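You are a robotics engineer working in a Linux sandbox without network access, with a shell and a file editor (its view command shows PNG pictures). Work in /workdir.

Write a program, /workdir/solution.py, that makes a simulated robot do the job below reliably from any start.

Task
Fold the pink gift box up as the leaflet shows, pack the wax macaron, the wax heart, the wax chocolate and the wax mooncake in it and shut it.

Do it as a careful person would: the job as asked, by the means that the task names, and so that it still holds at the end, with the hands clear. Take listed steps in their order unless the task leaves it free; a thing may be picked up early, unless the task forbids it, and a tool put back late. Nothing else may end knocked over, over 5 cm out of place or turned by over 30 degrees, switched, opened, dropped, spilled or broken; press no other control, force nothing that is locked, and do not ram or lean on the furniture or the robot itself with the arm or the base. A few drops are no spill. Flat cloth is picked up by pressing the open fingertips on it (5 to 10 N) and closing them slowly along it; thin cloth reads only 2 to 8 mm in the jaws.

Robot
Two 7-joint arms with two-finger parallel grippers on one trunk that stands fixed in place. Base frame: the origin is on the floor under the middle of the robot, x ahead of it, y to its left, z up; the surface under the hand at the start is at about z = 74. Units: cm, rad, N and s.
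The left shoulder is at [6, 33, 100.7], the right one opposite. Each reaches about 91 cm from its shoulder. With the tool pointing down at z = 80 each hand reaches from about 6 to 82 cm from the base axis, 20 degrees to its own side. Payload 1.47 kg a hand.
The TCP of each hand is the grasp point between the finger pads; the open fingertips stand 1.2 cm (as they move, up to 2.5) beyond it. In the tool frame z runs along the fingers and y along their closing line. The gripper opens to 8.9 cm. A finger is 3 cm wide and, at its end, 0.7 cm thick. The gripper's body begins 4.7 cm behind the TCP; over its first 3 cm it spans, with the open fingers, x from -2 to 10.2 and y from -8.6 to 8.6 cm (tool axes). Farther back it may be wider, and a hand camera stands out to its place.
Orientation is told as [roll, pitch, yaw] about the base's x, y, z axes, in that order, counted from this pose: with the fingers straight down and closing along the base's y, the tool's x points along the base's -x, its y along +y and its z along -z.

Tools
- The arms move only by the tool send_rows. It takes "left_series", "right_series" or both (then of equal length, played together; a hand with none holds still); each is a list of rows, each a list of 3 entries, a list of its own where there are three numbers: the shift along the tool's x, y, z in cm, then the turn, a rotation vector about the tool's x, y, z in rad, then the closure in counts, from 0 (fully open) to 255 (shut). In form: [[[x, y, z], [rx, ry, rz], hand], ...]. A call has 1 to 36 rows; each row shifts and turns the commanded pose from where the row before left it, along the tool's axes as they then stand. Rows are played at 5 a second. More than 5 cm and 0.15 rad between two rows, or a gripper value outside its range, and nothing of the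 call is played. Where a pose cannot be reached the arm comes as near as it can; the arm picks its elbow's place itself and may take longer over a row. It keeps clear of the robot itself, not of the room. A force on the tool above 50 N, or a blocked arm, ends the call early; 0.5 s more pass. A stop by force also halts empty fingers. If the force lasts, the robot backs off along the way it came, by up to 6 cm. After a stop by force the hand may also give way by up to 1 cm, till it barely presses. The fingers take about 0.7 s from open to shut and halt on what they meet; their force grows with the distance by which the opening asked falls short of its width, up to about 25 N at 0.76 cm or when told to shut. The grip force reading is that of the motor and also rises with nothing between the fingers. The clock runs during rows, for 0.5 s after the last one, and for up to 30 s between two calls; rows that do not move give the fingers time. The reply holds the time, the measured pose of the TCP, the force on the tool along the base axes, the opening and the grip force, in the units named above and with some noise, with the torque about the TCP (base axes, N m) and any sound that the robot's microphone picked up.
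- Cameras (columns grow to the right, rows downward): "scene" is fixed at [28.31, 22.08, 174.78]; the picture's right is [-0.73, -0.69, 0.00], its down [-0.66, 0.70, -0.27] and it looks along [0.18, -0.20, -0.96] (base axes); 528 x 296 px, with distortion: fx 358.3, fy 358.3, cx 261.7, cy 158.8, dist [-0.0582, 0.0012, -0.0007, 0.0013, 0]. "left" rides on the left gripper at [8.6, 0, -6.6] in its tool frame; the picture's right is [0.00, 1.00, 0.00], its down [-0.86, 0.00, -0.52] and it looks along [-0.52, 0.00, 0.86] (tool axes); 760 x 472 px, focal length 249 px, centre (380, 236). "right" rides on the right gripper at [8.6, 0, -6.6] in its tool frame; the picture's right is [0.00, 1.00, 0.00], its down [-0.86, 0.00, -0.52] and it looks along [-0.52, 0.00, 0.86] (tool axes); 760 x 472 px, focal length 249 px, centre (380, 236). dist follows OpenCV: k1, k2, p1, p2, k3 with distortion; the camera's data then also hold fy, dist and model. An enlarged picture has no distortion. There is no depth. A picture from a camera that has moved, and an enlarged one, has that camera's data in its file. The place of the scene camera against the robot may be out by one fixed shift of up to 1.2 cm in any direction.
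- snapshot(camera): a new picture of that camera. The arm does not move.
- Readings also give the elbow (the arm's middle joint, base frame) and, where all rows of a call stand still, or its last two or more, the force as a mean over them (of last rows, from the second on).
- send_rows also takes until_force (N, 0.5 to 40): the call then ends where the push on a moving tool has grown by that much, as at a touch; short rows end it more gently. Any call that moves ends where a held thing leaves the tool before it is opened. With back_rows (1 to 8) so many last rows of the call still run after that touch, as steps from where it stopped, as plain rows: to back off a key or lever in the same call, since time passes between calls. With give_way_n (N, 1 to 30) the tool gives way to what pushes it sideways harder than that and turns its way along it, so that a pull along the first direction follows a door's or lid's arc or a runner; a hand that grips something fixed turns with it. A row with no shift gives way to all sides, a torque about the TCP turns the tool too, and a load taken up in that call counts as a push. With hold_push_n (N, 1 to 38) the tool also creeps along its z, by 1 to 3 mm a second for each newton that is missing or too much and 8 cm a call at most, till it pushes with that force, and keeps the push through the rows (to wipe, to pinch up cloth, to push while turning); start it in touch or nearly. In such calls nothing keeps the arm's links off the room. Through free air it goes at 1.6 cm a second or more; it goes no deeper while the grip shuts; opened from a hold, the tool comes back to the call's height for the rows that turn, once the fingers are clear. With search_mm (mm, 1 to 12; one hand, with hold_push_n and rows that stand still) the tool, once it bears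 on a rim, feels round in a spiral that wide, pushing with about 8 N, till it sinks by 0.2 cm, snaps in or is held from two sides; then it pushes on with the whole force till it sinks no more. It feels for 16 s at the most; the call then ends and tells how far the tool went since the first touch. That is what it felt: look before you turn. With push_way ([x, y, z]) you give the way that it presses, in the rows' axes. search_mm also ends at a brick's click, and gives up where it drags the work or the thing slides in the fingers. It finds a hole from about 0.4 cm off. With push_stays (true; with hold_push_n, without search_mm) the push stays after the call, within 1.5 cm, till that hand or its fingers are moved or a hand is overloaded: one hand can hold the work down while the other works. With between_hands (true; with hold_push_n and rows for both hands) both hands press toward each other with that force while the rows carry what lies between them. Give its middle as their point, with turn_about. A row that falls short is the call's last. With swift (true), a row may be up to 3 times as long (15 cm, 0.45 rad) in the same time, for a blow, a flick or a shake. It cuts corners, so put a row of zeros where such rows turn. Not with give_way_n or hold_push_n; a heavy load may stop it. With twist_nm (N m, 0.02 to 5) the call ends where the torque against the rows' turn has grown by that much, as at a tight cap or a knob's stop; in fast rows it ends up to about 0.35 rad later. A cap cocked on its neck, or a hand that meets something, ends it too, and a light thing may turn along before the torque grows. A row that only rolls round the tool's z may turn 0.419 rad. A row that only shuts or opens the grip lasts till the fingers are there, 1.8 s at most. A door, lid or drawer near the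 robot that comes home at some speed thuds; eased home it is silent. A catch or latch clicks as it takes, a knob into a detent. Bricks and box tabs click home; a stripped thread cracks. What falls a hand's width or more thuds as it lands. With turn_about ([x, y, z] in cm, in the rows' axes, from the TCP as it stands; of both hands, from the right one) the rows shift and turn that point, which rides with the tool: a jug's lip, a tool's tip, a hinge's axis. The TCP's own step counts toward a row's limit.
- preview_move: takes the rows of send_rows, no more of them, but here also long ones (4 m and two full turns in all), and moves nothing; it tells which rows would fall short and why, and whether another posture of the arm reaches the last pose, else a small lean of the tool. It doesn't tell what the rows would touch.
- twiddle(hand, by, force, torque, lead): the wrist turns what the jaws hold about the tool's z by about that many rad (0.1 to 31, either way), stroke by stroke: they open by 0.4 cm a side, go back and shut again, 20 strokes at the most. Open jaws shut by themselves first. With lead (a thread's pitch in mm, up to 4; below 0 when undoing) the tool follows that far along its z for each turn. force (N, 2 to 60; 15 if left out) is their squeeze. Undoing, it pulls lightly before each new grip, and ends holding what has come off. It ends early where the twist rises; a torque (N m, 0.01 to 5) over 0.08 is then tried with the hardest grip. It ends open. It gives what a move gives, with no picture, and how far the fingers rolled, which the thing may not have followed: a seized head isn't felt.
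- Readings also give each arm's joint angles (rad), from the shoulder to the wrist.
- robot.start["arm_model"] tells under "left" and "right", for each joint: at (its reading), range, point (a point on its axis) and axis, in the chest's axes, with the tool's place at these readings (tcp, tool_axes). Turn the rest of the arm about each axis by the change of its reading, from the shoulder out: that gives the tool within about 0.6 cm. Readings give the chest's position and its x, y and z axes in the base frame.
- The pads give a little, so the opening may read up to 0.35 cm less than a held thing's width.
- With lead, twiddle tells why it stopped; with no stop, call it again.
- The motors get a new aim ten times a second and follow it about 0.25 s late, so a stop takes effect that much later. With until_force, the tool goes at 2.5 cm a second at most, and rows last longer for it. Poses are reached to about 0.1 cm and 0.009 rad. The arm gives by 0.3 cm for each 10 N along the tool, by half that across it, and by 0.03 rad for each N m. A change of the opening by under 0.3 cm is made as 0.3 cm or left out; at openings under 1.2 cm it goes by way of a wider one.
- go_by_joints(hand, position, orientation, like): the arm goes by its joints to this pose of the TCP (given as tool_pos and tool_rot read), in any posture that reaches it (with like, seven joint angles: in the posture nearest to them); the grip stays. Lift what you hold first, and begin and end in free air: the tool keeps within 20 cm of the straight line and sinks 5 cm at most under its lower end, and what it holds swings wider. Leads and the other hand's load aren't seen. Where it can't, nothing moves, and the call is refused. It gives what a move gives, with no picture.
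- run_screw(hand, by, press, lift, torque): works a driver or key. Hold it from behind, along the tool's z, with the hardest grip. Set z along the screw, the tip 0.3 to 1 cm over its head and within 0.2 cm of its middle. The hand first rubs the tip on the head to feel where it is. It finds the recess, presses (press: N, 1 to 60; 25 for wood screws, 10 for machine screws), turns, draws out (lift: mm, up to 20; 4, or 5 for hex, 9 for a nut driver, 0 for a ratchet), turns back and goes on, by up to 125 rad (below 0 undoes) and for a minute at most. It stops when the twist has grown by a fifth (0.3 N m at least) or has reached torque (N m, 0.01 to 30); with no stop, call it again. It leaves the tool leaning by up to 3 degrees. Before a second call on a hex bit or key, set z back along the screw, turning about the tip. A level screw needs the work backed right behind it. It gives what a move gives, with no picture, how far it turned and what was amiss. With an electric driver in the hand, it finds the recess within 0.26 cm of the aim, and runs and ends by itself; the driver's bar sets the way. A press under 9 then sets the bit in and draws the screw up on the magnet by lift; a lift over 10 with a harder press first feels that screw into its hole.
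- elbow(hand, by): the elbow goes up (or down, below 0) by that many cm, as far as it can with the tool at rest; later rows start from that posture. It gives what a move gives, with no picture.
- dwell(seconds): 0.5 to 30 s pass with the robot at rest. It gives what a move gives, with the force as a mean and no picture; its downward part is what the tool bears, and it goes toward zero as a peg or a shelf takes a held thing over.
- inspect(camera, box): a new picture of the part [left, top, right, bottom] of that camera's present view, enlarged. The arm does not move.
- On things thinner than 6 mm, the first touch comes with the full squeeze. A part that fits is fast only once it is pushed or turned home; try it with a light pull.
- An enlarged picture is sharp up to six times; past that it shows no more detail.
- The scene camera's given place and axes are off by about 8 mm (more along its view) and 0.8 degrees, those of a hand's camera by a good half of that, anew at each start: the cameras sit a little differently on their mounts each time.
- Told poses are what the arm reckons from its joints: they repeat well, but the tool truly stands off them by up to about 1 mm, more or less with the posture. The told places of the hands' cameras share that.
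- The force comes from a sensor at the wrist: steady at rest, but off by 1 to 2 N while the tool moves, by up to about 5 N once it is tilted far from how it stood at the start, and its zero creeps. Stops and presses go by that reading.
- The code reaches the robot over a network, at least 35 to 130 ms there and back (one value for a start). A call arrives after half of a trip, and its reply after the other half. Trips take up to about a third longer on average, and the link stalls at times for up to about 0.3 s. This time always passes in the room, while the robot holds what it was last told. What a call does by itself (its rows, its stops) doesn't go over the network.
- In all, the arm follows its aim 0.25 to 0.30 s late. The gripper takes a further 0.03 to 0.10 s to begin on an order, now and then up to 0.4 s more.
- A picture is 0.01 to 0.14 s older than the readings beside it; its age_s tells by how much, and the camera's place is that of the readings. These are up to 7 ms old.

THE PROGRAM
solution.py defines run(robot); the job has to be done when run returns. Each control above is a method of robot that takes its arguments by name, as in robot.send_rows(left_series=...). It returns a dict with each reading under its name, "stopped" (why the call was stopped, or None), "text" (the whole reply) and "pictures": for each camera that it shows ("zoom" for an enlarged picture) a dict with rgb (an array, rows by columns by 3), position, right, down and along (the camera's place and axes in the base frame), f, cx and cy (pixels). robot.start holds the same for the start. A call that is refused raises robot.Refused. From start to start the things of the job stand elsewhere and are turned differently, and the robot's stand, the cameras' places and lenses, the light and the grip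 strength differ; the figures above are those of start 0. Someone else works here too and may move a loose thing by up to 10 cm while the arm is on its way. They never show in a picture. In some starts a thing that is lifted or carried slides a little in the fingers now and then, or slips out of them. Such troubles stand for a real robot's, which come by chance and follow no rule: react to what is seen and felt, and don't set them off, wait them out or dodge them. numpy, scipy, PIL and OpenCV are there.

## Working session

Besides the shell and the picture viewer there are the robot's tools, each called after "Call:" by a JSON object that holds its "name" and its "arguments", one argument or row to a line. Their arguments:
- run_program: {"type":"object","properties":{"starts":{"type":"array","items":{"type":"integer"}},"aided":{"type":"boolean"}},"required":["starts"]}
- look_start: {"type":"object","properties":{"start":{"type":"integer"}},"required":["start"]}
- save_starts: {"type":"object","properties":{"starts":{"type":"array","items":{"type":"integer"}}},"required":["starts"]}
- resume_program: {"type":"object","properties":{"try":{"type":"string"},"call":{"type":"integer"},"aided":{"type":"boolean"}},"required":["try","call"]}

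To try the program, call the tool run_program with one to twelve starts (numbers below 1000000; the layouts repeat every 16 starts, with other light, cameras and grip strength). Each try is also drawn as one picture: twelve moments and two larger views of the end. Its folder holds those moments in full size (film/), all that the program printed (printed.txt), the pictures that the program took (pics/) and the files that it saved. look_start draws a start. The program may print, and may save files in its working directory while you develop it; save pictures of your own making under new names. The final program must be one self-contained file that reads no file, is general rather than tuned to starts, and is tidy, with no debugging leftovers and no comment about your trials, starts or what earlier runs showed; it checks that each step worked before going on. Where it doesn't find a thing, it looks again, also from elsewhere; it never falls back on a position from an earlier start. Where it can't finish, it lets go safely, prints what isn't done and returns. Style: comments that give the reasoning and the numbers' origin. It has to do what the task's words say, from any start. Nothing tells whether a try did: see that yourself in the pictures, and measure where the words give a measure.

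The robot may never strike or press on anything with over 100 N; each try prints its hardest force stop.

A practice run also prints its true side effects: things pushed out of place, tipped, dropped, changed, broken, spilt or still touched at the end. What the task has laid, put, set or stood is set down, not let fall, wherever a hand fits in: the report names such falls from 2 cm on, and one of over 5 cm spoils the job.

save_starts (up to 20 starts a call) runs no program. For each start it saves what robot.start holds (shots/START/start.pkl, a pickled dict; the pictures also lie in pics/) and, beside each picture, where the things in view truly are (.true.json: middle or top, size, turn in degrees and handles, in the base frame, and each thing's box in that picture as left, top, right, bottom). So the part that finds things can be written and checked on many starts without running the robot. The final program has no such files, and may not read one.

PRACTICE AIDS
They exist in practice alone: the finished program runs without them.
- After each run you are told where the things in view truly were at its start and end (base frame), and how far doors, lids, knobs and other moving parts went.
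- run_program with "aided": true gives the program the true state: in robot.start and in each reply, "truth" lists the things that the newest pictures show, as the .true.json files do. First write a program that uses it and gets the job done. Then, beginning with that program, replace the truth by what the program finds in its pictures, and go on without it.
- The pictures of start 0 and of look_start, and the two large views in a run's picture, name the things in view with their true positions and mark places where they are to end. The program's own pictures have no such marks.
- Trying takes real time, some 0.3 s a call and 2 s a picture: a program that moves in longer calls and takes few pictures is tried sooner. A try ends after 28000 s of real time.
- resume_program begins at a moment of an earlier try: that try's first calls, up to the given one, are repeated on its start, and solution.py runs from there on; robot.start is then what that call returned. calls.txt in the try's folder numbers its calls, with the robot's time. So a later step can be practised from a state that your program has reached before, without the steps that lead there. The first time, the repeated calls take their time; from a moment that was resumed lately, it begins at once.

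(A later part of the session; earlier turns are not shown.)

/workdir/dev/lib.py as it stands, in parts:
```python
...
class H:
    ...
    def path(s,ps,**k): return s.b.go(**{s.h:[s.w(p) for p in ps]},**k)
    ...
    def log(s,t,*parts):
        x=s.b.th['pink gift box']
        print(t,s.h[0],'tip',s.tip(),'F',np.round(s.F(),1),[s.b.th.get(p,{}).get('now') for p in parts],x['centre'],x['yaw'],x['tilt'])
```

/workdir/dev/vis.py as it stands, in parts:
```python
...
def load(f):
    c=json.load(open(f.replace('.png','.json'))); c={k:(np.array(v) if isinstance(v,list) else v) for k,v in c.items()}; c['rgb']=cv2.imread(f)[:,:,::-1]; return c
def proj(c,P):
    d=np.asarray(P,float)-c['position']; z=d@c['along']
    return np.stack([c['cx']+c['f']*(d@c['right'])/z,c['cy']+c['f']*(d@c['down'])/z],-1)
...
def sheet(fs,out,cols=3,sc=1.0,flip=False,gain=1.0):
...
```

Call:
{"name": "run_program", "arguments": {
  "starts": [16,17,19,22,24,26,28,30],
  "aided": true
}}

```text
start 16: the program ran to its end; ended at 12 s after 9 calls; force stops 0; side effects: none; picture: runs/063_start16/film.png
truly, at the start (base frame, cm): pink gift box middle [49.5, -2.1, 74.1], turned -167.0 degrees; wax macaron middle [52.2, 24.7, 75.0], turned -151.0 degrees; pink gift box inside top [49.5, -2.2, 74.3], turned -167.0 degrees; wax heart middle [64.6, 36.2, 74.9], turned 125.0 degrees; wax chocolate middle [62.0, -28.6, 74.8], turned 67.0 degrees; wax mooncake middle [43.3, -27.6, 74.9], turned -128.0 degrees; pink gift box inner wall middle [46.6, 10.0, 74.1], turned to 0.0 degrees (shut 90.0, open 0.0); pink gift box wall top middle [47.1, 7.8, 74.1], turned to -0.0 degrees (shut 90.0, open 0.0); core pin middle [47.0, 35.5, 77.3], turned -90.0 degrees; pink gift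 box front wall middle [47.7, 5.6, 74.1], turned to -0.0 degrees (shut 90.0, open 0.0); pink gift box right front ear middle [38.3, 3.5, 74.1], turned to -0.0 degrees (shut 90.0, open 0.0); pink gift box left front ear middle [57.0, 7.9, 74.1], turned to -0.0 degrees (shut 90.0, open 0.0); core pin middle [47.0, 39.5, 77.3], turned -90.0 degrees; pink gift box right back ear middle [42.0, -11.9, 74.1], turned to 0.0 degrees (shut 90.0, open 0.0); pink gift box right side middle [40.1, -4.3, 74.1], turned to 0.0 degrees (shut 90.0, open 0.0); pink gift box right lid wing middle [44.7, -19.1, 74.1], turned to 0.0 degrees (shut 90.0, open 0.0)
truly, at the end (base frame, cm): pink gift box middle [49.5, -2.1, 74.1], turned -167.0 degrees; wax macaron middle [52.2, 24.7, 75.0], turned -151.0 degrees; pink gift box inside top [49.5, -2.2, 74.3], turned -167.0 degrees; wax heart middle [64.6, 36.2, 74.9], turned 125.0 degrees; wax chocolate middle [62.0, -28.6, 74.8], turned 67.0 degrees; wax mooncake middle [43.3, -27.6, 74.9], turned -128.0 degrees; pink gift box lid middle [53.0, -16.9, 74.1], turned to -0.0 degrees (shut 90.0, open 0.0); pink gift box lid flap middle [54.6, -23.6, 74.1], turned to 0.0 degrees (shut 90.0, open 0.0); pink gift box right lid wing middle [44.7, -19.1, 74.1], turned to 0.0 degrees (shut 90.0, open 0.0); pink gift box back wall middle [51.3, -9.7, 74.1], turned to -0.0 degrees (shut 90.0, open 0.0); pink gift box inner wall middle [46.6, 10.0, 74.1], turned to 0.0 degrees (shut 90.0, open 0.0); core pin middle [47.0, 35.5, 77.3], turned -90.0 degrees; pink gift box left lid wing middle [61.5, -15.1, 74.1], turned to 0.0 degrees (shut 90.0, open 0.0); pink gift box right back ear middle [42.0, -11.9, 74.1], turned to 0.0 degrees (shut 90.0, open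 0.0); pink gift box wall top middle [47.1, 7.8, 74.1], turned to -0.0 degrees (shut 90.0, open 0.0); pink gift box left front ear middle [57.0, 7.9, 74.1], turned to -0.0 degrees (shut 90.0, open 0.0)
truly, parts that move: pink gift box inner wall turns from 90 (shut) to 0 (open) degrees: 0 at the start, 0 to 0 on the way, 0 at the end; pink gift box wall top turns from 90 (shut) to 0 (open) degrees: -0 at the start, -0 to -0 on the way, -0 at the end; pink gift box front wall turns from 90 (shut) to 0 (open) degrees: -0 at the start, -0 to -0 on the way, -0 at the end; pink gift box right front ear turns from 90 (shut) to 0 (open) degrees: -0 at the start, -0 to -0 on the way, -0 at the end; pink gift box left front ear turns from 90 (shut) to 0 (open) degrees: -0 at the start, -0 to -0 on the way, -0 at the end; pink gift box right back ear turns from 90 (shut) to 0 (open) degrees: 0 at the start, 0 to 0 on the way, 0 at the end; pink gift box right side turns from 90 (shut) to 0 (open) degrees: 0 at the start, 0 to 0 on the way, 0 at the end; pink gift box right lid wing turns from 90 (shut) to 0 (open) degrees: 0 at the start, 0 to 0 on the way, 0 at the end

start 17: the program ran to its end; ended at 12 s after 9 calls; force stops 0; side effects: none; picture: runs/063_start17/film.png
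truly, at the start (base frame, cm): pink gift box middle [43.9, -6.8, 74.1], turned 168.0 degrees; wax macaron middle [34.3, 20.4, 75.0], turned -105.0 degrees; pink gift box inside top [43.8, -7.0, 74.3], turned 168.0 degrees; wax heart middle [46.1, 23.7, 74.9], turned 133.0 degrees; wax chocolate middle [40.8, -44.1, 74.8], turned 107.0 degrees; wax mooncake middle [67.7, -29.0, 74.9], turned -156.0 degrees; pink gift box inner wall middle [46.5, 5.3, 74.1], turned to 0.0 degrees (shut 90.0, open 0.0); pink gift box wall top middle [46.1, 3.1, 74.1], turned to -0.0 degrees (shut 90.0, open 0.0); pink gift box front wall middle [45.6, 0.9, 74.1], turned to -0.0 degrees (shut 90.0, open 0.0); pink gift box right front ear middle [36.2, 3.1, 74.1], turned to -0.0 degrees (shut 90.0, open 0.0); core pin middle [37.0, 30.5, 77.3], turned -90.0 degrees; pink gift box left front ear middle [55.0, -1.0, 74.1], turned to -0.0 degrees (shut 90.0, open 0.0); core pin middle [37.0, 34.5, 77.3], turned -90.0 degrees; brass thumb nut middle [47.0, 32.5, 74.8], turned -90.0 degrees; pink gift box lid middle [40.6, -21.7, 74.1], turned to -0.0 degrees (shut 90.0, open 0.0); pink gift box right side middle [34.5, -4.7, 74.1], turned to 0.0 degrees (shut 90.0, open 0.0)
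truly, at the end (base frame, cm): pink gift box middle [43.9, -6.8, 74.1], turned 168.0 degrees; wax macaron middle [34.3, 20.4, 75.0], turned -105.0 degrees; pink gift box inside top [43.8, -7.0, 74.3], turned 168.0 degrees; wax heart middle [46.1, 23.7, 74.9], turned 133.0 degrees; wax chocolate middle [40.8, -44.1, 74.8], turned 107.0 degrees; wax mooncake middle [67.7, -29.0, 74.9], turned -156.0 degrees; pink gift box left back ear middle [51.6, -16.5, 74.1], turned to 0.0 degrees (shut 90.0, open 0.0); pink gift box left lid wing middle [49.0, -23.7, 74.1], turned to 0.0 degrees (shut 90.0, open 0.0); pink gift box back wall middle [42.2, -14.5, 74.1], turned to -0.0 degrees (shut 90.0, open 0.0); pink gift box left side middle [53.3, -8.8, 74.1], turned to 0.0 degrees (shut 90.0, open 0.0); pink gift box lid middle [40.6, -21.7, 74.1], turned to -0.0 degrees (shut 90.0, open 0.0); core pin middle [37.0, 30.5, 77.3], turned -90.0 degrees; brass thumb nut middle [47.0, 32.5, 74.8], turned -90.0 degrees; pink gift box inner wall middle [46.5, 5.3, 74.1], turned to 0.0 degrees (shut 90.0, open 0.0); pink gift box lid flap middle [39.1, -28.4, 74.1], turned to 0.0 degrees (shut 90.0, open 0.0); core pin middle [37.0, 34.5, 77.3], turned -90.0 degrees
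truly, parts that move: pink gift box inner wall turns from 90 (shut) to 0 (open) degrees: 0 at the start, 0 to 0 on the way, 0 at the end; pink gift box wall top turns from 90 (shut) to 0 (open) degrees: -0 at the start, -0 to -0 on the way, -0 at the end; pink gift box front wall turns from 90 (shut) to 0 (open) degrees: -0 at the start, -0 to -0 on the way, -0 at the end; pink gift box right front ear turns from 90 (shut) to 0 (open) degrees: -0 at the start, -0 to -0 on the way, -0 at the end; pink gift box left front ear turns from 90 (shut) to 0 (open) degrees: -0 at the start, -0 to -0 on the way, -0 at the end; pink gift box lid turns from 90 (shut) to 0 (open) degrees: -0 at the start, -0 to -0 on the way, -0 at the end; pink gift box right side turns from 90 (shut) to 0 (open) degrees: 0 at the start, 0 to 0 on the way, 0 at the end; pink gift box left lid wing turns from 90 (shut) to 0 (open) degrees: 0 at the start, 0 to 0 on the way, 0 at the end

start 19: the program ran to its end; ended at 18 s after 9 calls; force stops 0; side effects: none; picture: runs/063_start19/film.png
truly, at the start (base frame, cm): pink gift box middle [65.9, -15.4, 74.1], turned 168.0 degrees; wax macaron middle [55.5, 5.7, 75.0], turned -136.0 degrees; pink gift box inside top [65.9, -15.5, 74.3], turned 168.0 degrees; wax heart middle [74.5, 8.1, 74.9], turned 71.0 degrees; wax chocolate middle [53.3, -42.9, 74.8], turned 159.0 degrees; wax mooncake middle [75.4, -29.4, 74.9], turned -165.0 degrees; pink gift box right lid wing middle [54.3, -28.8, 74.1], turned to 0.0 degrees (shut 90.0, open 0.0); pink gift box right back ear middle [54.9, -21.1, 74.1], turned to 0.0 degrees (shut 90.0, open 0.0); pink gift box right side middle [56.5, -13.4, 74.1], turned to 0.0 degrees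 (shut 90.0, open 0.0); pink gift box lid middle [62.8, -30.3, 74.1], turned to -0.0 degrees (shut 90.0, open 0.0); clamp frame middle [56.5, 59.5, 74.5], turned -90.0 degrees; pink gift box lid flap middle [61.4, -37.0, 74.1], turned to 0.0 degrees (shut 90.0, open 0.0); core pin middle [57.0, 37.5, 77.3], turned -90.0 degrees; pink gift box back wall middle [64.3, -23.1, 74.1], turned to -0.0 degrees (shut 90.0, open 0.0); core pin middle [57.0, 33.5, 77.3], turned -90.0 degrees; pink gift box right front ear middle [58.2, -5.6, 74.1], turned to -0.0 degrees (shut 90.0, open 0.0)
truly, at the end (base frame, cm): pink gift box middle [65.9, -15.4, 74.1], turned 168.0 degrees; wax macaron middle [55.5, 5.7, 75.0], turned -136.0 degrees; pink gift box inside top [65.9, -15.5, 74.3], turned 168.0 degrees; wax heart middle [74.5, 8.1, 74.9], turned 71.0 degrees; wax chocolate middle [53.3, -42.9, 74.8], turned 159.0 degrees; wax mooncake middle [75.4, -29.4, 74.9], turned -165.0 degrees; core pin middle [57.0, 25.5, 77.3], turned -90.0 degrees; core pin middle [57.0, 29.5, 77.3], turned -90.0 degrees; pink gift box right back ear middle [54.9, -21.1, 74.1], turned to 0.0 degrees (shut 90.0, open 0.0); pink gift box right side middle [56.5, -13.4, 74.1], turned to 0.0 degrees (shut 90.0, open 0.0); core pin middle [57.0, 33.5, 77.3], turned -90.0 degrees; pink gift box right lid wing middle [54.3, -28.8, 74.1], turned to 0.0 degrees (shut 90.0, open 0.0); pin block middle [57.0, 31.5, 75.0], turned -90.0 degrees; pink gift box back wall middle [64.3, -23.1, 74.1], turned to -0.0 degrees (shut 90.0, open 0.0); core pin middle [57.0, 37.5, 77.3], turned -90.0 degrees; pink gift box right front ear middle [58.2, -5.6, 74.1], turned to -0.0 degrees (shut 90.0, open 0.0)
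truly, parts that move: pink gift box right lid wing turns from 90 (shut) to 0 (open) degrees: 0 at the start, 0 to 0 on the way, 0 at the end; pink gift box right back ear turns from 90 (shut) to 0 (open) degrees: 0 at the start, 0 to 0 on the way, 0 at the end; pink gift box right side turns from 90 (shut) to 0 (open) degrees: 0 at the start, 0 to 0 on the way, 0 at the end; pink gift box lid turns from 90 (shut) to 0 (open) degrees: -0 at the start, -0 to -0 on the way, -0 at the end; pink gift box lid flap turns from 90 (shut) to 0 (open) degrees: 0 at the start, 0 to 0 on the way, 0 at the end; pink gift box back wall turns from 90 (shut) to 0 (open) degrees: -0 at the start, -0 to -0 on the way, -0 at the end; pink gift box right front ear turns from 90 (shut) to 0 (open) degrees: -0 at the start, -0 to -0 on the way, -0 at the end

start 22: the program ran to its end; ended at 12 s after 9 calls; force stops 0; side effects: none; picture: runs/063_start22/film.png
truly, at the start (base frame, cm): pink gift box middle [58.9, 0.7, 74.1], turned -180.0 degrees; wax macaron middle [56.9, 24.2, 75.0], turned -178.0 degrees; pink gift box inside top [58.9, 0.5, 74.3], turned -180.0 degrees; wax heart middle [70.4, 27.2, 74.9], turned 27.0 degrees; wax chocolate middle [62.6, -31.1, 74.8], turned -98.0 degrees; wax mooncake middle [55.1, -28.8, 74.9], turned 81.0 degrees; pink gift box lid flap middle [59.1, -21.4, 74.1], turned to 0.0 degrees (shut 90.0, open 0.0); pink gift box right lid wing middle [50.4, -14.8, 74.1], turned to 0.0 degrees (shut 90.0, open 0.0); pink gift box lid middle [59.0, -14.5, 74.1], turned to -0.0 degrees (shut 90.0, open 0.0); pink gift box right back ear middle [49.4, -7.2, 74.1], turned to 0.0 degrees (shut 90.0, open 0.0); pink gift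 box back wall middle [58.9, -7.2, 74.1], turned to -0.0 degrees (shut 90.0, open 0.0); pink gift box left lid wing middle [67.6, -14.7, 74.1], turned to 0.0 degrees (shut 90.0, open 0.0); pink gift box left back ear middle [68.5, -7.0, 74.1], turned to 0.0 degrees (shut 90.0, open 0.0); pink gift box right side middle [49.3, 0.6, 74.1], turned to 0.0 degrees (shut 90.0, open 0.0); core pin middle [52.0, 35.5, 77.3], turned -90.0 degrees; pink gift box right front ear middle [49.2, 8.6, 74.1], turned to -0.0 degrees (shut 90.0, open 0.0)
truly, at the end (base frame, cm): pink gift box middle [58.9, 0.7, 74.1], turned -180.0 degrees; wax macaron middle [56.9, 24.2, 75.0], turned -178.0 degrees; pink gift box inside top [58.9, 0.5, 74.3], turned -180.0 degrees; wax heart middle [70.4, 27.2, 74.9], turned 27.0 degrees; wax chocolate middle [62.6, -31.1, 74.8], turned -98.0 degrees; wax mooncake middle [55.1, -28.8, 74.9], turned 81.0 degrees; pink gift box right lid wing middle [50.4, -14.8, 74.1], turned to 0.0 degrees (shut 90.0, open 0.0); pink gift box lid flap middle [59.1, -21.4, 74.1], turned to 0.0 degrees (shut 90.0, open 0.0); pink gift box lid middle [59.0, -14.5, 74.1], turned to -0.0 degrees (shut 90.0, open 0.0); pink gift box inner wall middle [58.8, 13.1, 74.1], turned to 0.0 degrees (shut 90.0, open 0.0); core pin middle [52.0, 35.5, 77.3], turned -90.0 degrees; pink gift box right front ear middle [49.2, 8.6, 74.1], turned to -0.0 degrees (shut 90.0, open 0.0); pink gift box wall top middle [58.8, 10.9, 74.1], turned to -0.0 degrees (shut 90.0, open 0.0); pink gift box right back ear middle [49.4, -7.2, 74.1], turned to 0.0 degrees (shut 90.0, open 0.0); pink gift box front wall middle [58.8, 8.6, 74.1], turned to -0.0 degrees (shut 90.0, open 0.0); pink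 gift box back wall middle [58.9, -7.2, 74.1], turned to -0.0 degrees (shut 90.0, open 0.0)
truly, parts that move: pink gift box lid flap turns from 90 (shut) to 0 (open) degrees: 0 at the start, 0 to 0 on the way, 0 at the end; pink gift box right lid wing turns from 90 (shut) to 0 (open) degrees: 0 at the start, 0 to 0 on the way, 0 at the end; pink gift box lid turns from 90 (shut) to 0 (open) degrees: -0 at the start, -0 to -0 on the way, -0 at the end; pink gift box right back ear turns from 90 (shut) to 0 (open) degrees: 0 at the start, 0 to 0 on the way, 0 at the end; pink gift box back wall turns from 90 (shut) to 0 (open) degrees: -0 at the start, -0 to -0 on the way, -0 at the end; pink gift box left lid wing turns from 90 (shut) to 0 (open) degrees: 0 at the start, 0 to 0 on the way, 0 at the end; pink gift box left back ear turns from 90 (shut) to 0 (open) degrees: 0 at the start, 0 to 0 on the way, 0 at the end; pink gift box right side turns from 90 (shut) to 0 (open) degrees: 0 at the start, 0 to 0 on the way, 0 at the end

start 24: the program ran to its end; ended at 12 s after 9 calls; force stops 0; side effects: none; picture: runs/063_start24/film.png
truly, at the start (base frame, cm): pink gift box middle [64.3, 4.9, 74.1], turned -171.0 degrees; wax macaron middle [56.9, 24.8, 75.0], turned 175.0 degrees; pink gift box inside top [64.3, 4.7, 74.3], turned -171.0 degrees; wax heart middle [67.6, 28.0, 74.9], turned -36.0 degrees; wax chocolate middle [52.8, -19.4, 74.8], turned -59.0 degrees; wax mooncake middle [46.1, -16.2, 74.9], turned -165.0 degrees; core pin middle [52.0, 35.5, 77.3], turned -90.0 degrees; pink gift box right front ear middle [53.6, 11.3, 74.1], turned to -0.0 degrees (shut 90.0, open 0.0); core pin middle [52.0, 39.5, 77.3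], turned -90.0 degrees; pink gift box right lid wing middle [58.1, -11.7, 74.1], turned to 0.0 degrees (shut 90.0, open 0.0); pink gift box right back ear middle [56.0, -4.3, 74.1], turned to 0.0 degrees (shut 90.0, open 0.0); pink gift box right side middle [54.8, 3.4, 74.1], turned to 0.0 degrees (shut 90.0, open 0.0); pink gift box inner wall middle [62.4, 17.2, 74.1], turned to 0.0 degrees (shut 90.0, open 0.0); pink gift box wall top middle [62.8, 14.9, 74.1], turned to -0.0 degrees (shut 90.0, open 0.0); core pin middle [52.0, 43.5, 77.3], turned -90.0 degrees; pink gift box front wall middle [63.1, 12.7, 74.1], turned to -0.0 degrees (shut 90.0, open 0.0)
truly, at the end (base frame, cm): pink gift box middle [64.3, 4.9, 74.1], turned -171.0 degrees; wax macaron middle [56.9, 24.8, 75.0], turned 175.0 degrees; pink gift box inside top [64.3, 4.7, 74.3], turned -171.0 degrees; wax heart middle [67.6, 28.0, 74.9], turned -36.0 degrees; wax chocolate middle [52.8, -19.4, 74.8], turned -59.0 degrees; wax mooncake middle [46.1, -16.2, 74.9], turned -165.0 degrees; pink gift box right front ear middle [53.6, 11.3, 74.1], turned to -0.0 degrees (shut 90.0, open 0.0); core pin middle [52.0, 35.5, 77.3], turned -90.0 degrees; pink gift box right lid wing middle [58.1, -11.7, 74.1], turned to 0.0 degrees (shut 90.0, open 0.0); pink gift box inner wall middle [62.4, 17.2, 74.1], turned to 0.0 degrees (shut 90.0, open 0.0); pink gift box wall top middle [62.8, 14.9, 74.1], turned to -0.0 degrees (shut 90.0, open 0.0); pink gift box front wall middle [63.1, 12.7, 74.1], turned to -0.0 degrees (shut 90.0, open 0.0); pink gift box right back ear middle [56.0, -4.3, 74.1], turned to 0.0 degrees (shut 90.0, open 0.0); core pin middle [52.0, 39.5, 77.3], turned -90.0 degrees; pink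 gift box right side middle [54.8, 3.4, 74.1], turned to 0.0 degrees (shut 90.0, open 0.0); pink gift box lid flap middle [67.6, -17.0, 74.1], turned to 0.0 degrees (shut 90.0, open 0.0)
truly, parts that move: pink gift box right front ear turns from 90 (shut) to 0 (open) degrees: -0 at the start, -0 to -0 on the way, -0 at the end; pink gift box right lid wing turns from 90 (shut) to 0 (open) degrees: 0 at the start, 0 to 0 on the way, 0 at the end; pink gift box right back ear turns from 90 (shut) to 0 (open) degrees: 0 at the start, 0 to 0 on the way, 0 at the end; pink gift box right side turns from 90 (shut) to 0 (open) degrees: 0 at the start, 0 to 0 on the way, 0 at the end; pink gift box inner wall turns from 90 (shut) to 0 (open) degrees: 0 at the start, 0 to 0 on the way, 0 at the end; pink gift box wall top turns from 90 (shut) to 0 (open) degrees: -0 at the start, -0 to -0 on the way, -0 at the end; pink gift box front wall turns from 90 (shut) to 0 (open) degrees: -0 at the start, -0 to -0 on the way, -0 at the end; pink gift box lid flap turns from 90 (shut) to 0 (open) degrees: 0 at the start, 0 to 0 on the way, 0 at the end

start 26: the program ran to its end; ended at 14 s after 9 calls; force stops 0; side effects: none; picture: runs/063_start26/film.png
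truly, at the start (base frame, cm): pink gift box middle [55.3, 0.3, 74.1], turned -147.0 degrees; wax macaron middle [55.9, 21.9, 75.0], turned 170.0 degrees; pink gift box inside top [55.4, 0.1, 74.3], turned -147.0 degrees; wax heart middle [46.3, 19.3, 74.9], turned 171.0 degrees; wax chocolate middle [47.9, -17.9, 74.8], turned 169.0 degrees; wax mooncake middle [54.8, -31.8, 74.9], turned -98.0 degrees; core pin middle [47.0, 30.5, 77.3], turned -90.0 degrees; brass thumb nut middle [57.0, 32.5, 74.8], turned -90.0 degrees; core pin middle [47.0, 34.5, 77.3], turned -90.0 degrees; core pin middle [47.0, 38.5, 77.3], turned -90.0 degrees; brass thumb nut middle [57.0, 40.0, 74.8], turned -90.0 degrees; pin block middle [47.0, 36.5, 75.0], turned -90.0 degrees; core pin middle [47.0, 42.5, 77.3], turned -90.0 degrees; pink gift box left front ear middle [59.1, 12.2, 74.1], turned to -0.0 degrees (shut 90.0, open 0.0); pink gift box inner wall middle [48.6, 10.7, 74.1], turned to 0.0 degrees (shut 90.0, open 0.0); pink gift box wall top middle [49.8, 8.8, 74.1], turned to -0.0 degrees (shut 90.0, open 0.0)
truly, at the end (base frame, cm): pink gift box middle [55.3, 0.3, 74.1], turned -147.0 degrees; wax macaron middle [55.9, 21.9, 75.0], turned 170.0 degrees; pink gift box inside top [55.4, 0.1, 74.3], turned -147.0 degrees; wax heart middle [46.3, 19.3, 74.9], turned 171.0 degrees; wax chocolate middle [47.9, -17.9, 74.8], turned 169.0 degrees; wax mooncake middle [54.8, -31.8, 74.9], turned -98.0 degrees; core pin middle [47.0, 30.5, 77.3], turned -90.0 degrees; pink gift box right lid wing middle [56.5, -17.4, 74.1], turned to 0.0 degrees (shut 90.0, open 0.0); pink gift box right back ear middle [51.5, -11.5, 74.1], turned to 0.0 degrees (shut 90.0, open 0.0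); pink gift box inner wall middle [48.6, 10.7, 74.1], turned to 0.0 degrees (shut 90.0, open 0.0); core pin middle [47.0, 34.5, 77.3], turned -90.0 degrees; pink gift box wall top middle [49.8, 8.8, 74.1], turned to -0.0 degrees (shut 90.0, open 0.0); pink gift box left front ear middle [59.1, 12.2, 74.1], turned to -0.0 degrees (shut 90.0, open 0.0); pink gift box front wall middle [51.1, 6.9, 74.1], turned to -0.0 degrees (shut 90.0, open 0.0); brass thumb nut middle [57.0, 32.5, 74.8], turned -90.0 degrees; pink gift box lid middle [63.6, -12.5, 74.1], turned to -0.0 degrees (shut 90.0, open 0.0)
truly, parts that move: pink gift box left front ear turns from 90 (shut) to 0 (open) degrees: -0 at the start, -0 to -0 on the way, -0 at the end; pink gift box inner wall turns from 90 (shut) to 0 (open) degrees: 0 at the start, 0 to 0 on the way, 0 at the end; pink gift box wall top turns from 90 (shut) to 0 (open) degrees: -0 at the start, -0 to -0 on the way, -0 at the end; pink gift box front wall turns from 90 (shut) to 0 (open) degrees: -0 at the start, -0 to -0 on the way, -0 at the end; pink gift box right front ear turns from 90 (shut) to 0 (open) degrees: -0 at the start, -0 to -0 on the way, -0 at the end; pink gift box right back ear turns from 90 (shut) to 0 (open) degrees: 0 at the start, 0 to 0 on the way, 0 at the end; pink gift box right lid wing turns from 90 (shut) to 0 (open) degrees: 0 at the start, 0 to 0 on the way, 0 at the end; pink gift box right side turns from 90 (shut) to 0 (open) degrees: 0 at the start, 0 to 0 on the way, 0 at the end

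start 28: the program ran to its end; ended at 12 s after 9 calls; force stops 0; side effects: none; picture: runs/063_start28/film.png
truly, at the start (base frame, cm): pink gift box middle [50.7, 4.9, 74.1], turned 162.0 degrees; wax macaron middle [41.5, 26.8, 75.0], turned 9.0 degrees; pink gift box inside top [50.7, 4.8, 74.3], turned 162.0 degrees; wax heart middle [53.2, 25.3, 74.9], turned 79.0 degrees; wax chocolate middle [65.7, -35.4, 74.8], turned 74.0 degrees; wax mooncake middle [68.8, -28.9, 74.9], turned -93.0 degrees; pink gift box left lid wing middle [54.1, -12.4, 74.1], turned to 0.0 degrees (shut 90.0, open 0.0); pink gift box left back ear middle [57.4, -5.5, 74.1], turned to 0.0 degrees (shut 90.0, open 0.0); pink gift box lid flap middle [43.9, -16.1, 74.1], turned to 0.0 degrees (shut 90.0, open 0.0); pink gift box lid middle [46.0, -9.6, 74.1], turned to -0.0 degrees (shut 90.0, open 0.0); pink gift box right front ear middle [44.1, 15.5, 74.1], turned to -0.0 degrees (shut 90.0, open 0.0); pink gift box right side middle [41.6, 7.9, 74.1], turned to 0.0 degrees (shut 90.0, open 0.0); pink gift box back wall middle [48.3, -2.6, 74.1], turned to -0.0 degrees (shut 90.0, open 0.0); core pin middle [47.0, 35.5, 77.3], turned -90.0 degrees; pink gift box wall top middle [53.9, 14.6, 74.1], turned to -0.0 degrees (shut 90.0, open 0.0); pink gift box front wall middle [53.2, 12.4, 74.1], turned to -0.0 degrees (shut 90.0, open 0.0)
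truly, at the end (base frame, cm): pink gift box middle [50.7, 4.9, 74.1], turned 162.0 degrees; wax macaron middle [41.5, 26.8, 75.0], turned 9.0 degrees; pink gift box inside top [50.7, 4.8, 74.3], turned 162.0 degrees; wax heart middle [53.2, 25.3, 74.9], turned 79.0 degrees; wax chocolate middle [65.7, -35.4, 74.8], turned 74.0 degrees; pink gift box inner wall middle [54.6, 16.7, 74.1], turned to 0.0 degrees (shut 90.0, open 0.0); pink gift box wall top middle [53.9, 14.6, 74.1], turned to -0.0 degrees (shut 90.0, open 0.0); pink gift box front wall middle [53.2, 12.4, 74.1], turned to -0.0 degrees (shut 90.0, open 0.0); pink gift box left lid wing middle [54.1, -12.4, 74.1], turned to 0.0 degrees (shut 90.0, open 0.0); pink gift box lid flap middle [43.9, -16.1, 74.1], turned to 0.0 degrees (shut 90.0, open 0.0); pink gift box right front ear middle [44.1, 15.5, 74.1], turned to -0.0 degrees (shut 90.0, open 0.0); core pin middle [47.0, 35.5, 77.3], turned -90.0 degrees; pink gift box lid middle [46.0, -9.6, 74.1], turned to -0.0 degrees (shut 90.0, open 0.0); pink gift box right side middle [41.6, 7.9, 74.1], turned to 0.0 degrees (shut 90.0, open 0.0); pink gift box left front ear middle [62.3, 9.6, 74.1], turned to -0.0 degrees (shut 90.0, open 0.0); pink gift box left back ear middle [57.4, -5.5, 74.1], turned to 0.0 degrees (shut 90.0, open 0.0)
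truly, parts that move: pink gift box left lid wing turns from 90 (shut) to 0 (open) degrees: 0 at the start, 0 to 0 on the way, 0 at the end; pink gift box left back ear turns from 90 (shut) to 0 (open) degrees: 0 at the start, 0 to 0 on the way, 0 at the end; pink gift box lid flap turns from 90 (shut) to 0 (open) degrees: 0 at the start, 0 to 0 on the way, 0 at the end; pink gift box lid turns from 90 (shut) to 0 (open) degrees: -0 at the start, -0 to -0 on the way, -0 at the end; pink gift box right front ear turns from 90 (shut) to 0 (open) degrees: -0 at the start, -0 to -0 on the way, -0 at the end; pink gift box right side turns from 90 (shut) to 0 (open) degrees: 0 at the start, 0 to 0 on the way, 0 at the end; pink gift box back wall turns from 90 (shut) to 0 (open) degrees: -0 at the start, -0 to -0 on the way, -0 at the end; pink gift box wall top turns from 90 (shut) to 0 (open) degrees: -0 at the start, -0 to -0 on the way, -0 at the end

start 30: the program ran to its end; ended at 12 s after 9 calls; force stops 0; side effects: none; picture: runs/063_start30/film.png
truly, at the start (base frame, cm): pink gift box middle [63.1, 4.4, 74.1], turned 160.0 degrees; wax macaron middle [71.9, 28.5, 75.0], turned -45.0 degrees; pink gift box inside top [63.1, 4.3, 74.3], turned 160.0 degrees; wax heart middle [57.0, 25.4, 74.9], turned -31.0 degrees; wax chocolate middle [53.9, -22.6, 74.8], turned -170.0 degrees; wax mooncake middle [56.1, -28.9, 74.9], turned -151.0 degrees; pink gift box right lid wing middle [49.8, -7.2, 74.1], turned to 0.0 degrees (shut 90.0, open 0.0); pink gift box lid flap middle [55.6, -16.4, 74.1], turned to 0.0 degrees (shut 90.0, open 0.0); core pin middle [52.0, 35.5, 77.3], turned -90.0 degrees; pink gift box lid middle [57.9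, -9.9, 74.1], turned to -0.0 degrees (shut 90.0, open 0.0); core pin middle [52.0, 39.5, 77.3], turned -90.0 degrees; pink gift box right back ear middle [51.5, 0.3, 74.1], turned to 0.0 degrees (shut 90.0, open 0.0); pink gift box right front ear middle [56.8, 15.2, 74.1], turned to -0.0 degrees (shut 90.0, open 0.0); pink gift box right side middle [54.1, 7.7, 74.1], turned to 0.0 degrees (shut 90.0, open 0.0); core pin middle [52.0, 43.5, 77.3], turned -90.0 degrees; pink gift box back wall middle [60.4, -3.0, 74.1], turned to -0.0 degrees (shut 90.0, open 0.0)
truly, at the end (base frame, cm): pink gift box middle [63.1, 4.4, 74.1], turned 160.0 degrees; wax macaron middle [71.9, 28.5, 75.0], turned -45.0 degrees; pink gift box inside top [63.1, 4.3, 74.3], turned 160.0 degrees; wax heart middle [57.0, 25.4, 74.9], turned -31.0 degrees; wax chocolate middle [53.9, -22.6, 74.8], turned -170.0 degrees; wax mooncake middle [56.1, -28.9, 74.9], turned -151.0 degrees; pink gift box lid flap middle [55.6, -16.4, 74.1], turned to 0.0 degrees (shut 90.0, open 0.0); pink gift box right front ear middle [56.8, 15.2, 74.1], turned to -0.0 degrees (shut 90.0, open 0.0); core pin middle [52.0, 35.5, 77.3], turned -90.0 degrees; pink gift box lid middle [57.9, -9.9, 74.1], turned to -0.0 degrees (shut 90.0, open 0.0); pink gift box right side middle [54.1, 7.7, 74.1], turned to 0.0 degrees (shut 90.0, open 0.0); pink gift box right lid wing middle [49.8, -7.2, 74.1], turned to 0.0 degrees (shut 90.0, open 0.0); core pin middle [52.0, 39.5, 77.3], turned -90.0 degrees; pink gift box left lid wing middle [66.0, -13.0, 74.1], turned to 0.0 degrees (shut 90.0, open 0.0); pink gift box wall top middle [66.6, 14.0, 74.1], turned to -0.0 degrees (shut 90.0, open 0.0); pink gift box front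 wall middle [65.8, 11.8, 74.1], turned to -0.0 degrees (shut 90.0, open 0.0)
truly, parts that move: pink gift box right lid wing turns from 90 (shut) to 0 (open) degrees: 0 at the start, 0 to 0 on the way, 0 at the end; pink gift box lid flap turns from 90 (shut) to 0 (open) degrees: 0 at the start, 0 to 0 on the way, 0 at the end; pink gift box lid turns from 90 (shut) to 0 (open) degrees: -0 at the start, -0 to -0 on the way, -0 at the end; pink gift box right back ear turns from 90 (shut) to 0 (open) degrees: 0 at the start, 0 to 0 on the way, 0 at the end; pink gift box right front ear turns from 90 (shut) to 0 (open) degrees: -0 at the start, -0 to -0 on the way, -0 at the end; pink gift box right side turns from 90 (shut) to 0 (open) degrees: 0 at the start, 0 to 0 on the way, 0 at the end; pink gift box back wall turns from 90 (shut) to 0 (open) degrees: -0 at the start, -0 to -0 on the way, -0 at the end; pink gift box front wall turns from 90 (shut) to 0 (open) degrees: -0 at the start, -0 to -0 on the way, -0 at the end
```

```bash
cd /workdir; ls runs/063_start16/pics; cat runs/063_start16/pics/003_left.json; python3 - <<'E'
import sys; sys.path.insert(0,'dev')
from vis import *
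fs=[f for n in(16,19,26,28) for f in sorted(glob.glob(f'runs/063_start{n}/pics/*.png')) if '000_' not in f and 'scene' not in f]
sheet(fs,'view/a.png',4,.55)
E
```

```text
000_left.json
000_left.png
000_right.json
000_right.png
000_scene.json
000_scene.png
003_left.json
003_left.png
004_right.json
004_right.png
008_left.json
008_left.png
009_right.json
009_right.png
010_scene.json
010_scene.png
{"position": [38.63, 18.96, 105.95], "right": [0.0025, 1.0, -0.0019], "down": [0.9323, -0.0016, 0.3617], "along": [0.3617, -0.0027, -0.9323], "f": 249.2, "cx": 380.0, "cy": 236.0, "age_s": 0.026}
```

View /workdir/view/a.png

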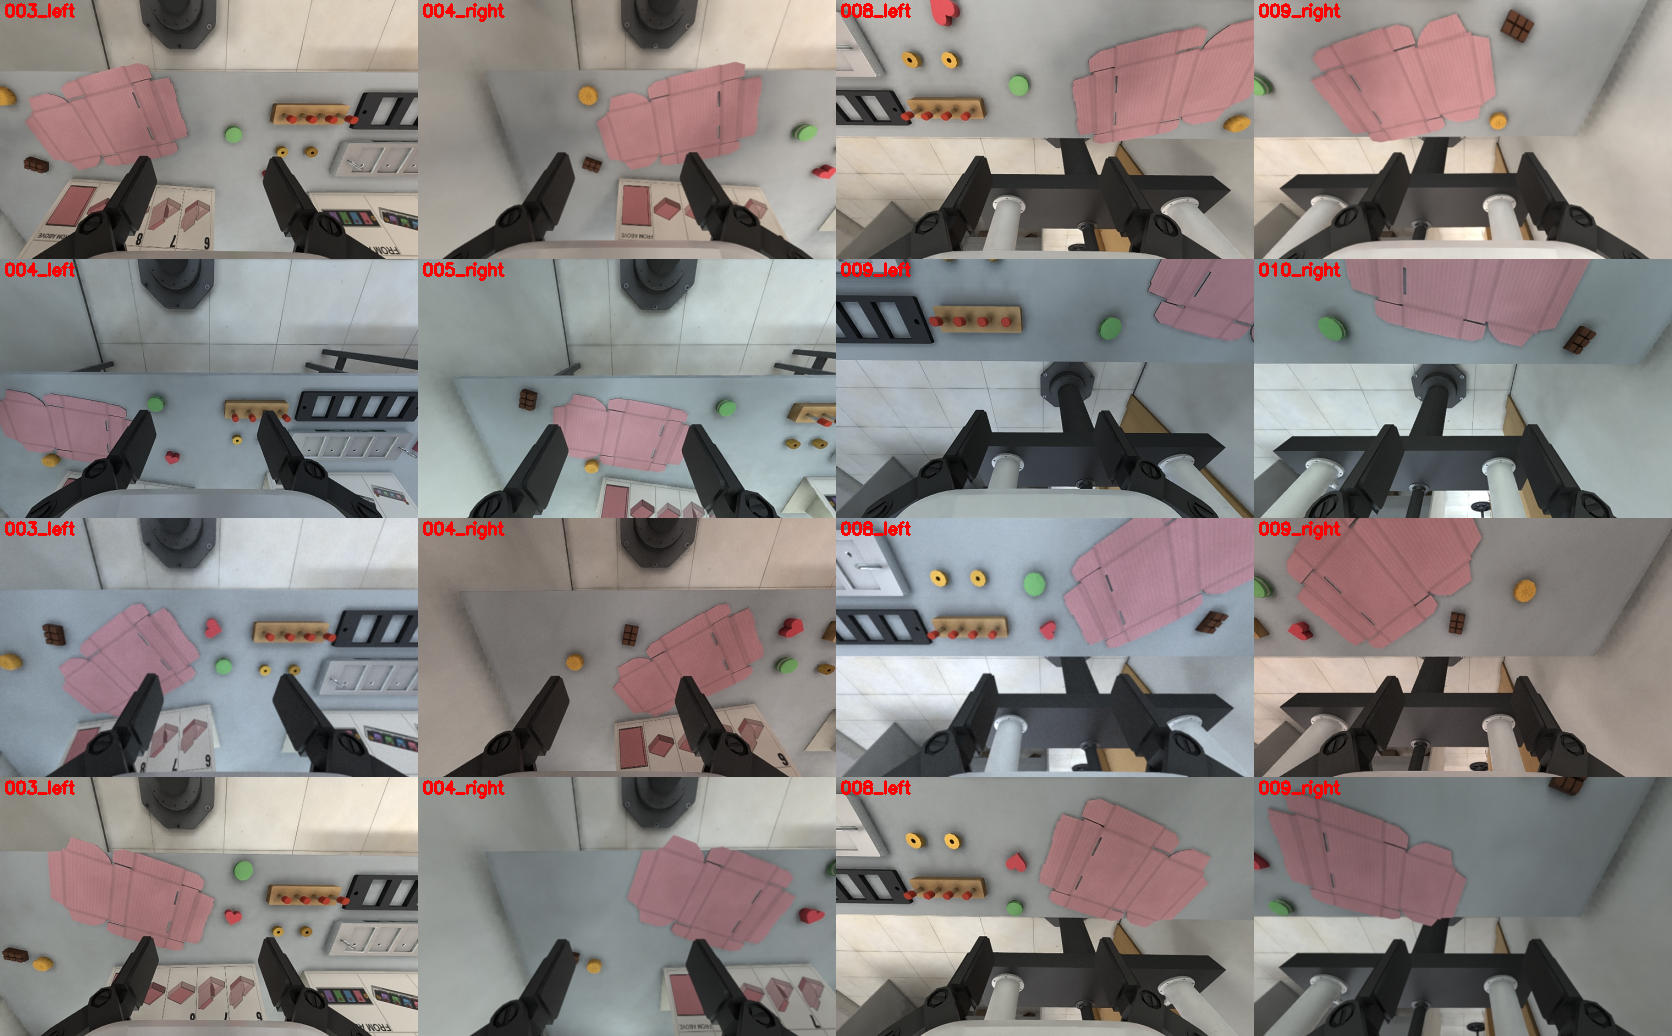

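```bash
cd /workdir; cat > dev/col.py <<'E'
import sys; sys.path.insert(0,'dev')
from vis import *
np.set_printoptions(precision=2,suppress=True,linewidth=200)
def things(n):
    th={}
    for f in glob.glob(f'/workdir/shots/{n%16}/pics/*.true.json'):
        for t in json.load(open(f))['things']: th[t['name']]=t
    return th
def chroma(rgb):
    l=np.log(cv2.GaussianBlur(np.ascontiguousarray(rgb).astype(np.float32),(0,0),.8)+4)
    return np.dstack([l[...,0]-l[...,1],l[...,2]-l[...,1],l[...,1]])
if __name__=='__main__':
  S={}
  for d in sorted(glob.glob('runs/063_*')):
    n=int(d.split('start')[1]); th=things(n); bx=th['pink gift box']
    for f in sorted(glob.glob(d+'/pics/*.png')):
        if '000_' in f or 'scene' in f: continue
        c=load(f); C=chroma(c['rgb'])
        def samp(P):
            q=proj(c,P).round().astype(int); ok=(q[:,0]>0)&(q[:,0]<760)&(q[:,1]>0)&(q[:,1]<270); return C[q[ok,1],q[ok,0]]
        X,Y=np.meshgrid(np.arange(49,64,.5),np.arange(-42,42,.5)); s=samp(np.c_[X.ravel(),Y.ravel(),X.ravel()*0+74])
        if len(s)<300: continue
        s0=s[(np.abs(s[:,0])<.22)&(np.abs(s[:,1])<.25)&(s[:,2]>3.9)]; t=np.median(s0,0)
        S.setdefault('table',[]).append(t); S.setdefault('tablesd',[]).append(1.48*np.median(np.abs(s0-t),0))
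        g=np.random.default_rng(0).uniform(-1,1,(60,3))*[1,1,0]
        for k,p in [(k,np.r_[th['wax '+k]['centre'][:2],75.8]) for k in('macaron','heart','chocolate','mooncake')]+[('pink',np.r_[bx['centre'][:2],74.3])]+[('floor',np.array([24,c['position'][1]*1.6,74]))]+[('wall',np.array([50,-63,74]))]:
            s=samp(p+g*(.7 if k!='pink' else 4))
            if len(s)>30: S.setdefault(k,[]).append(np.median(s,0)-t)
  for k,v in S.items(): v=np.array(v); print(k,len(v),'min',v.min(0),'med',np.median(v,0),'max',v.max(0))
E
python3 dev/col.py
```

```text
table 32 min [-0.1  -0.07  4.8 ] med [-0.06 -0.01  4.96] max [0.04 0.07 5.33]
tablesd 32 min [0.   0.   0.04] med [0.01 0.01 0.08] max [0.01 0.01 0.19]
macaron 13 min [-0.37 -0.5   0.01] med [-0.34 -0.45  0.13] max [-0.3  -0.43  0.31]
pink 22 min [ 0.32  0.03 -0.23] med [ 0.35  0.04 -0.16] max [ 0.36  0.04 -0.11]
mooncake 12 min [ 0.28 -0.81 -0.14] med [ 0.3  -0.78 -0.02] max [ 0.32 -0.74  0.03]
wall 16 min [ 0.01 -0.05 -0.27] med [ 0.03 -0.03  0.07] max [ 0.03 -0.01  0.17]
heart 13 min [ 0.89  0.07 -0.71] med [ 0.93  0.08 -0.67] max [ 0.97  0.09 -0.57]
chocolate 19 min [ 0.37 -0.3  -1.29] med [ 0.41 -0.26 -1.13] max [ 0.44 -0.23 -1.01]
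```

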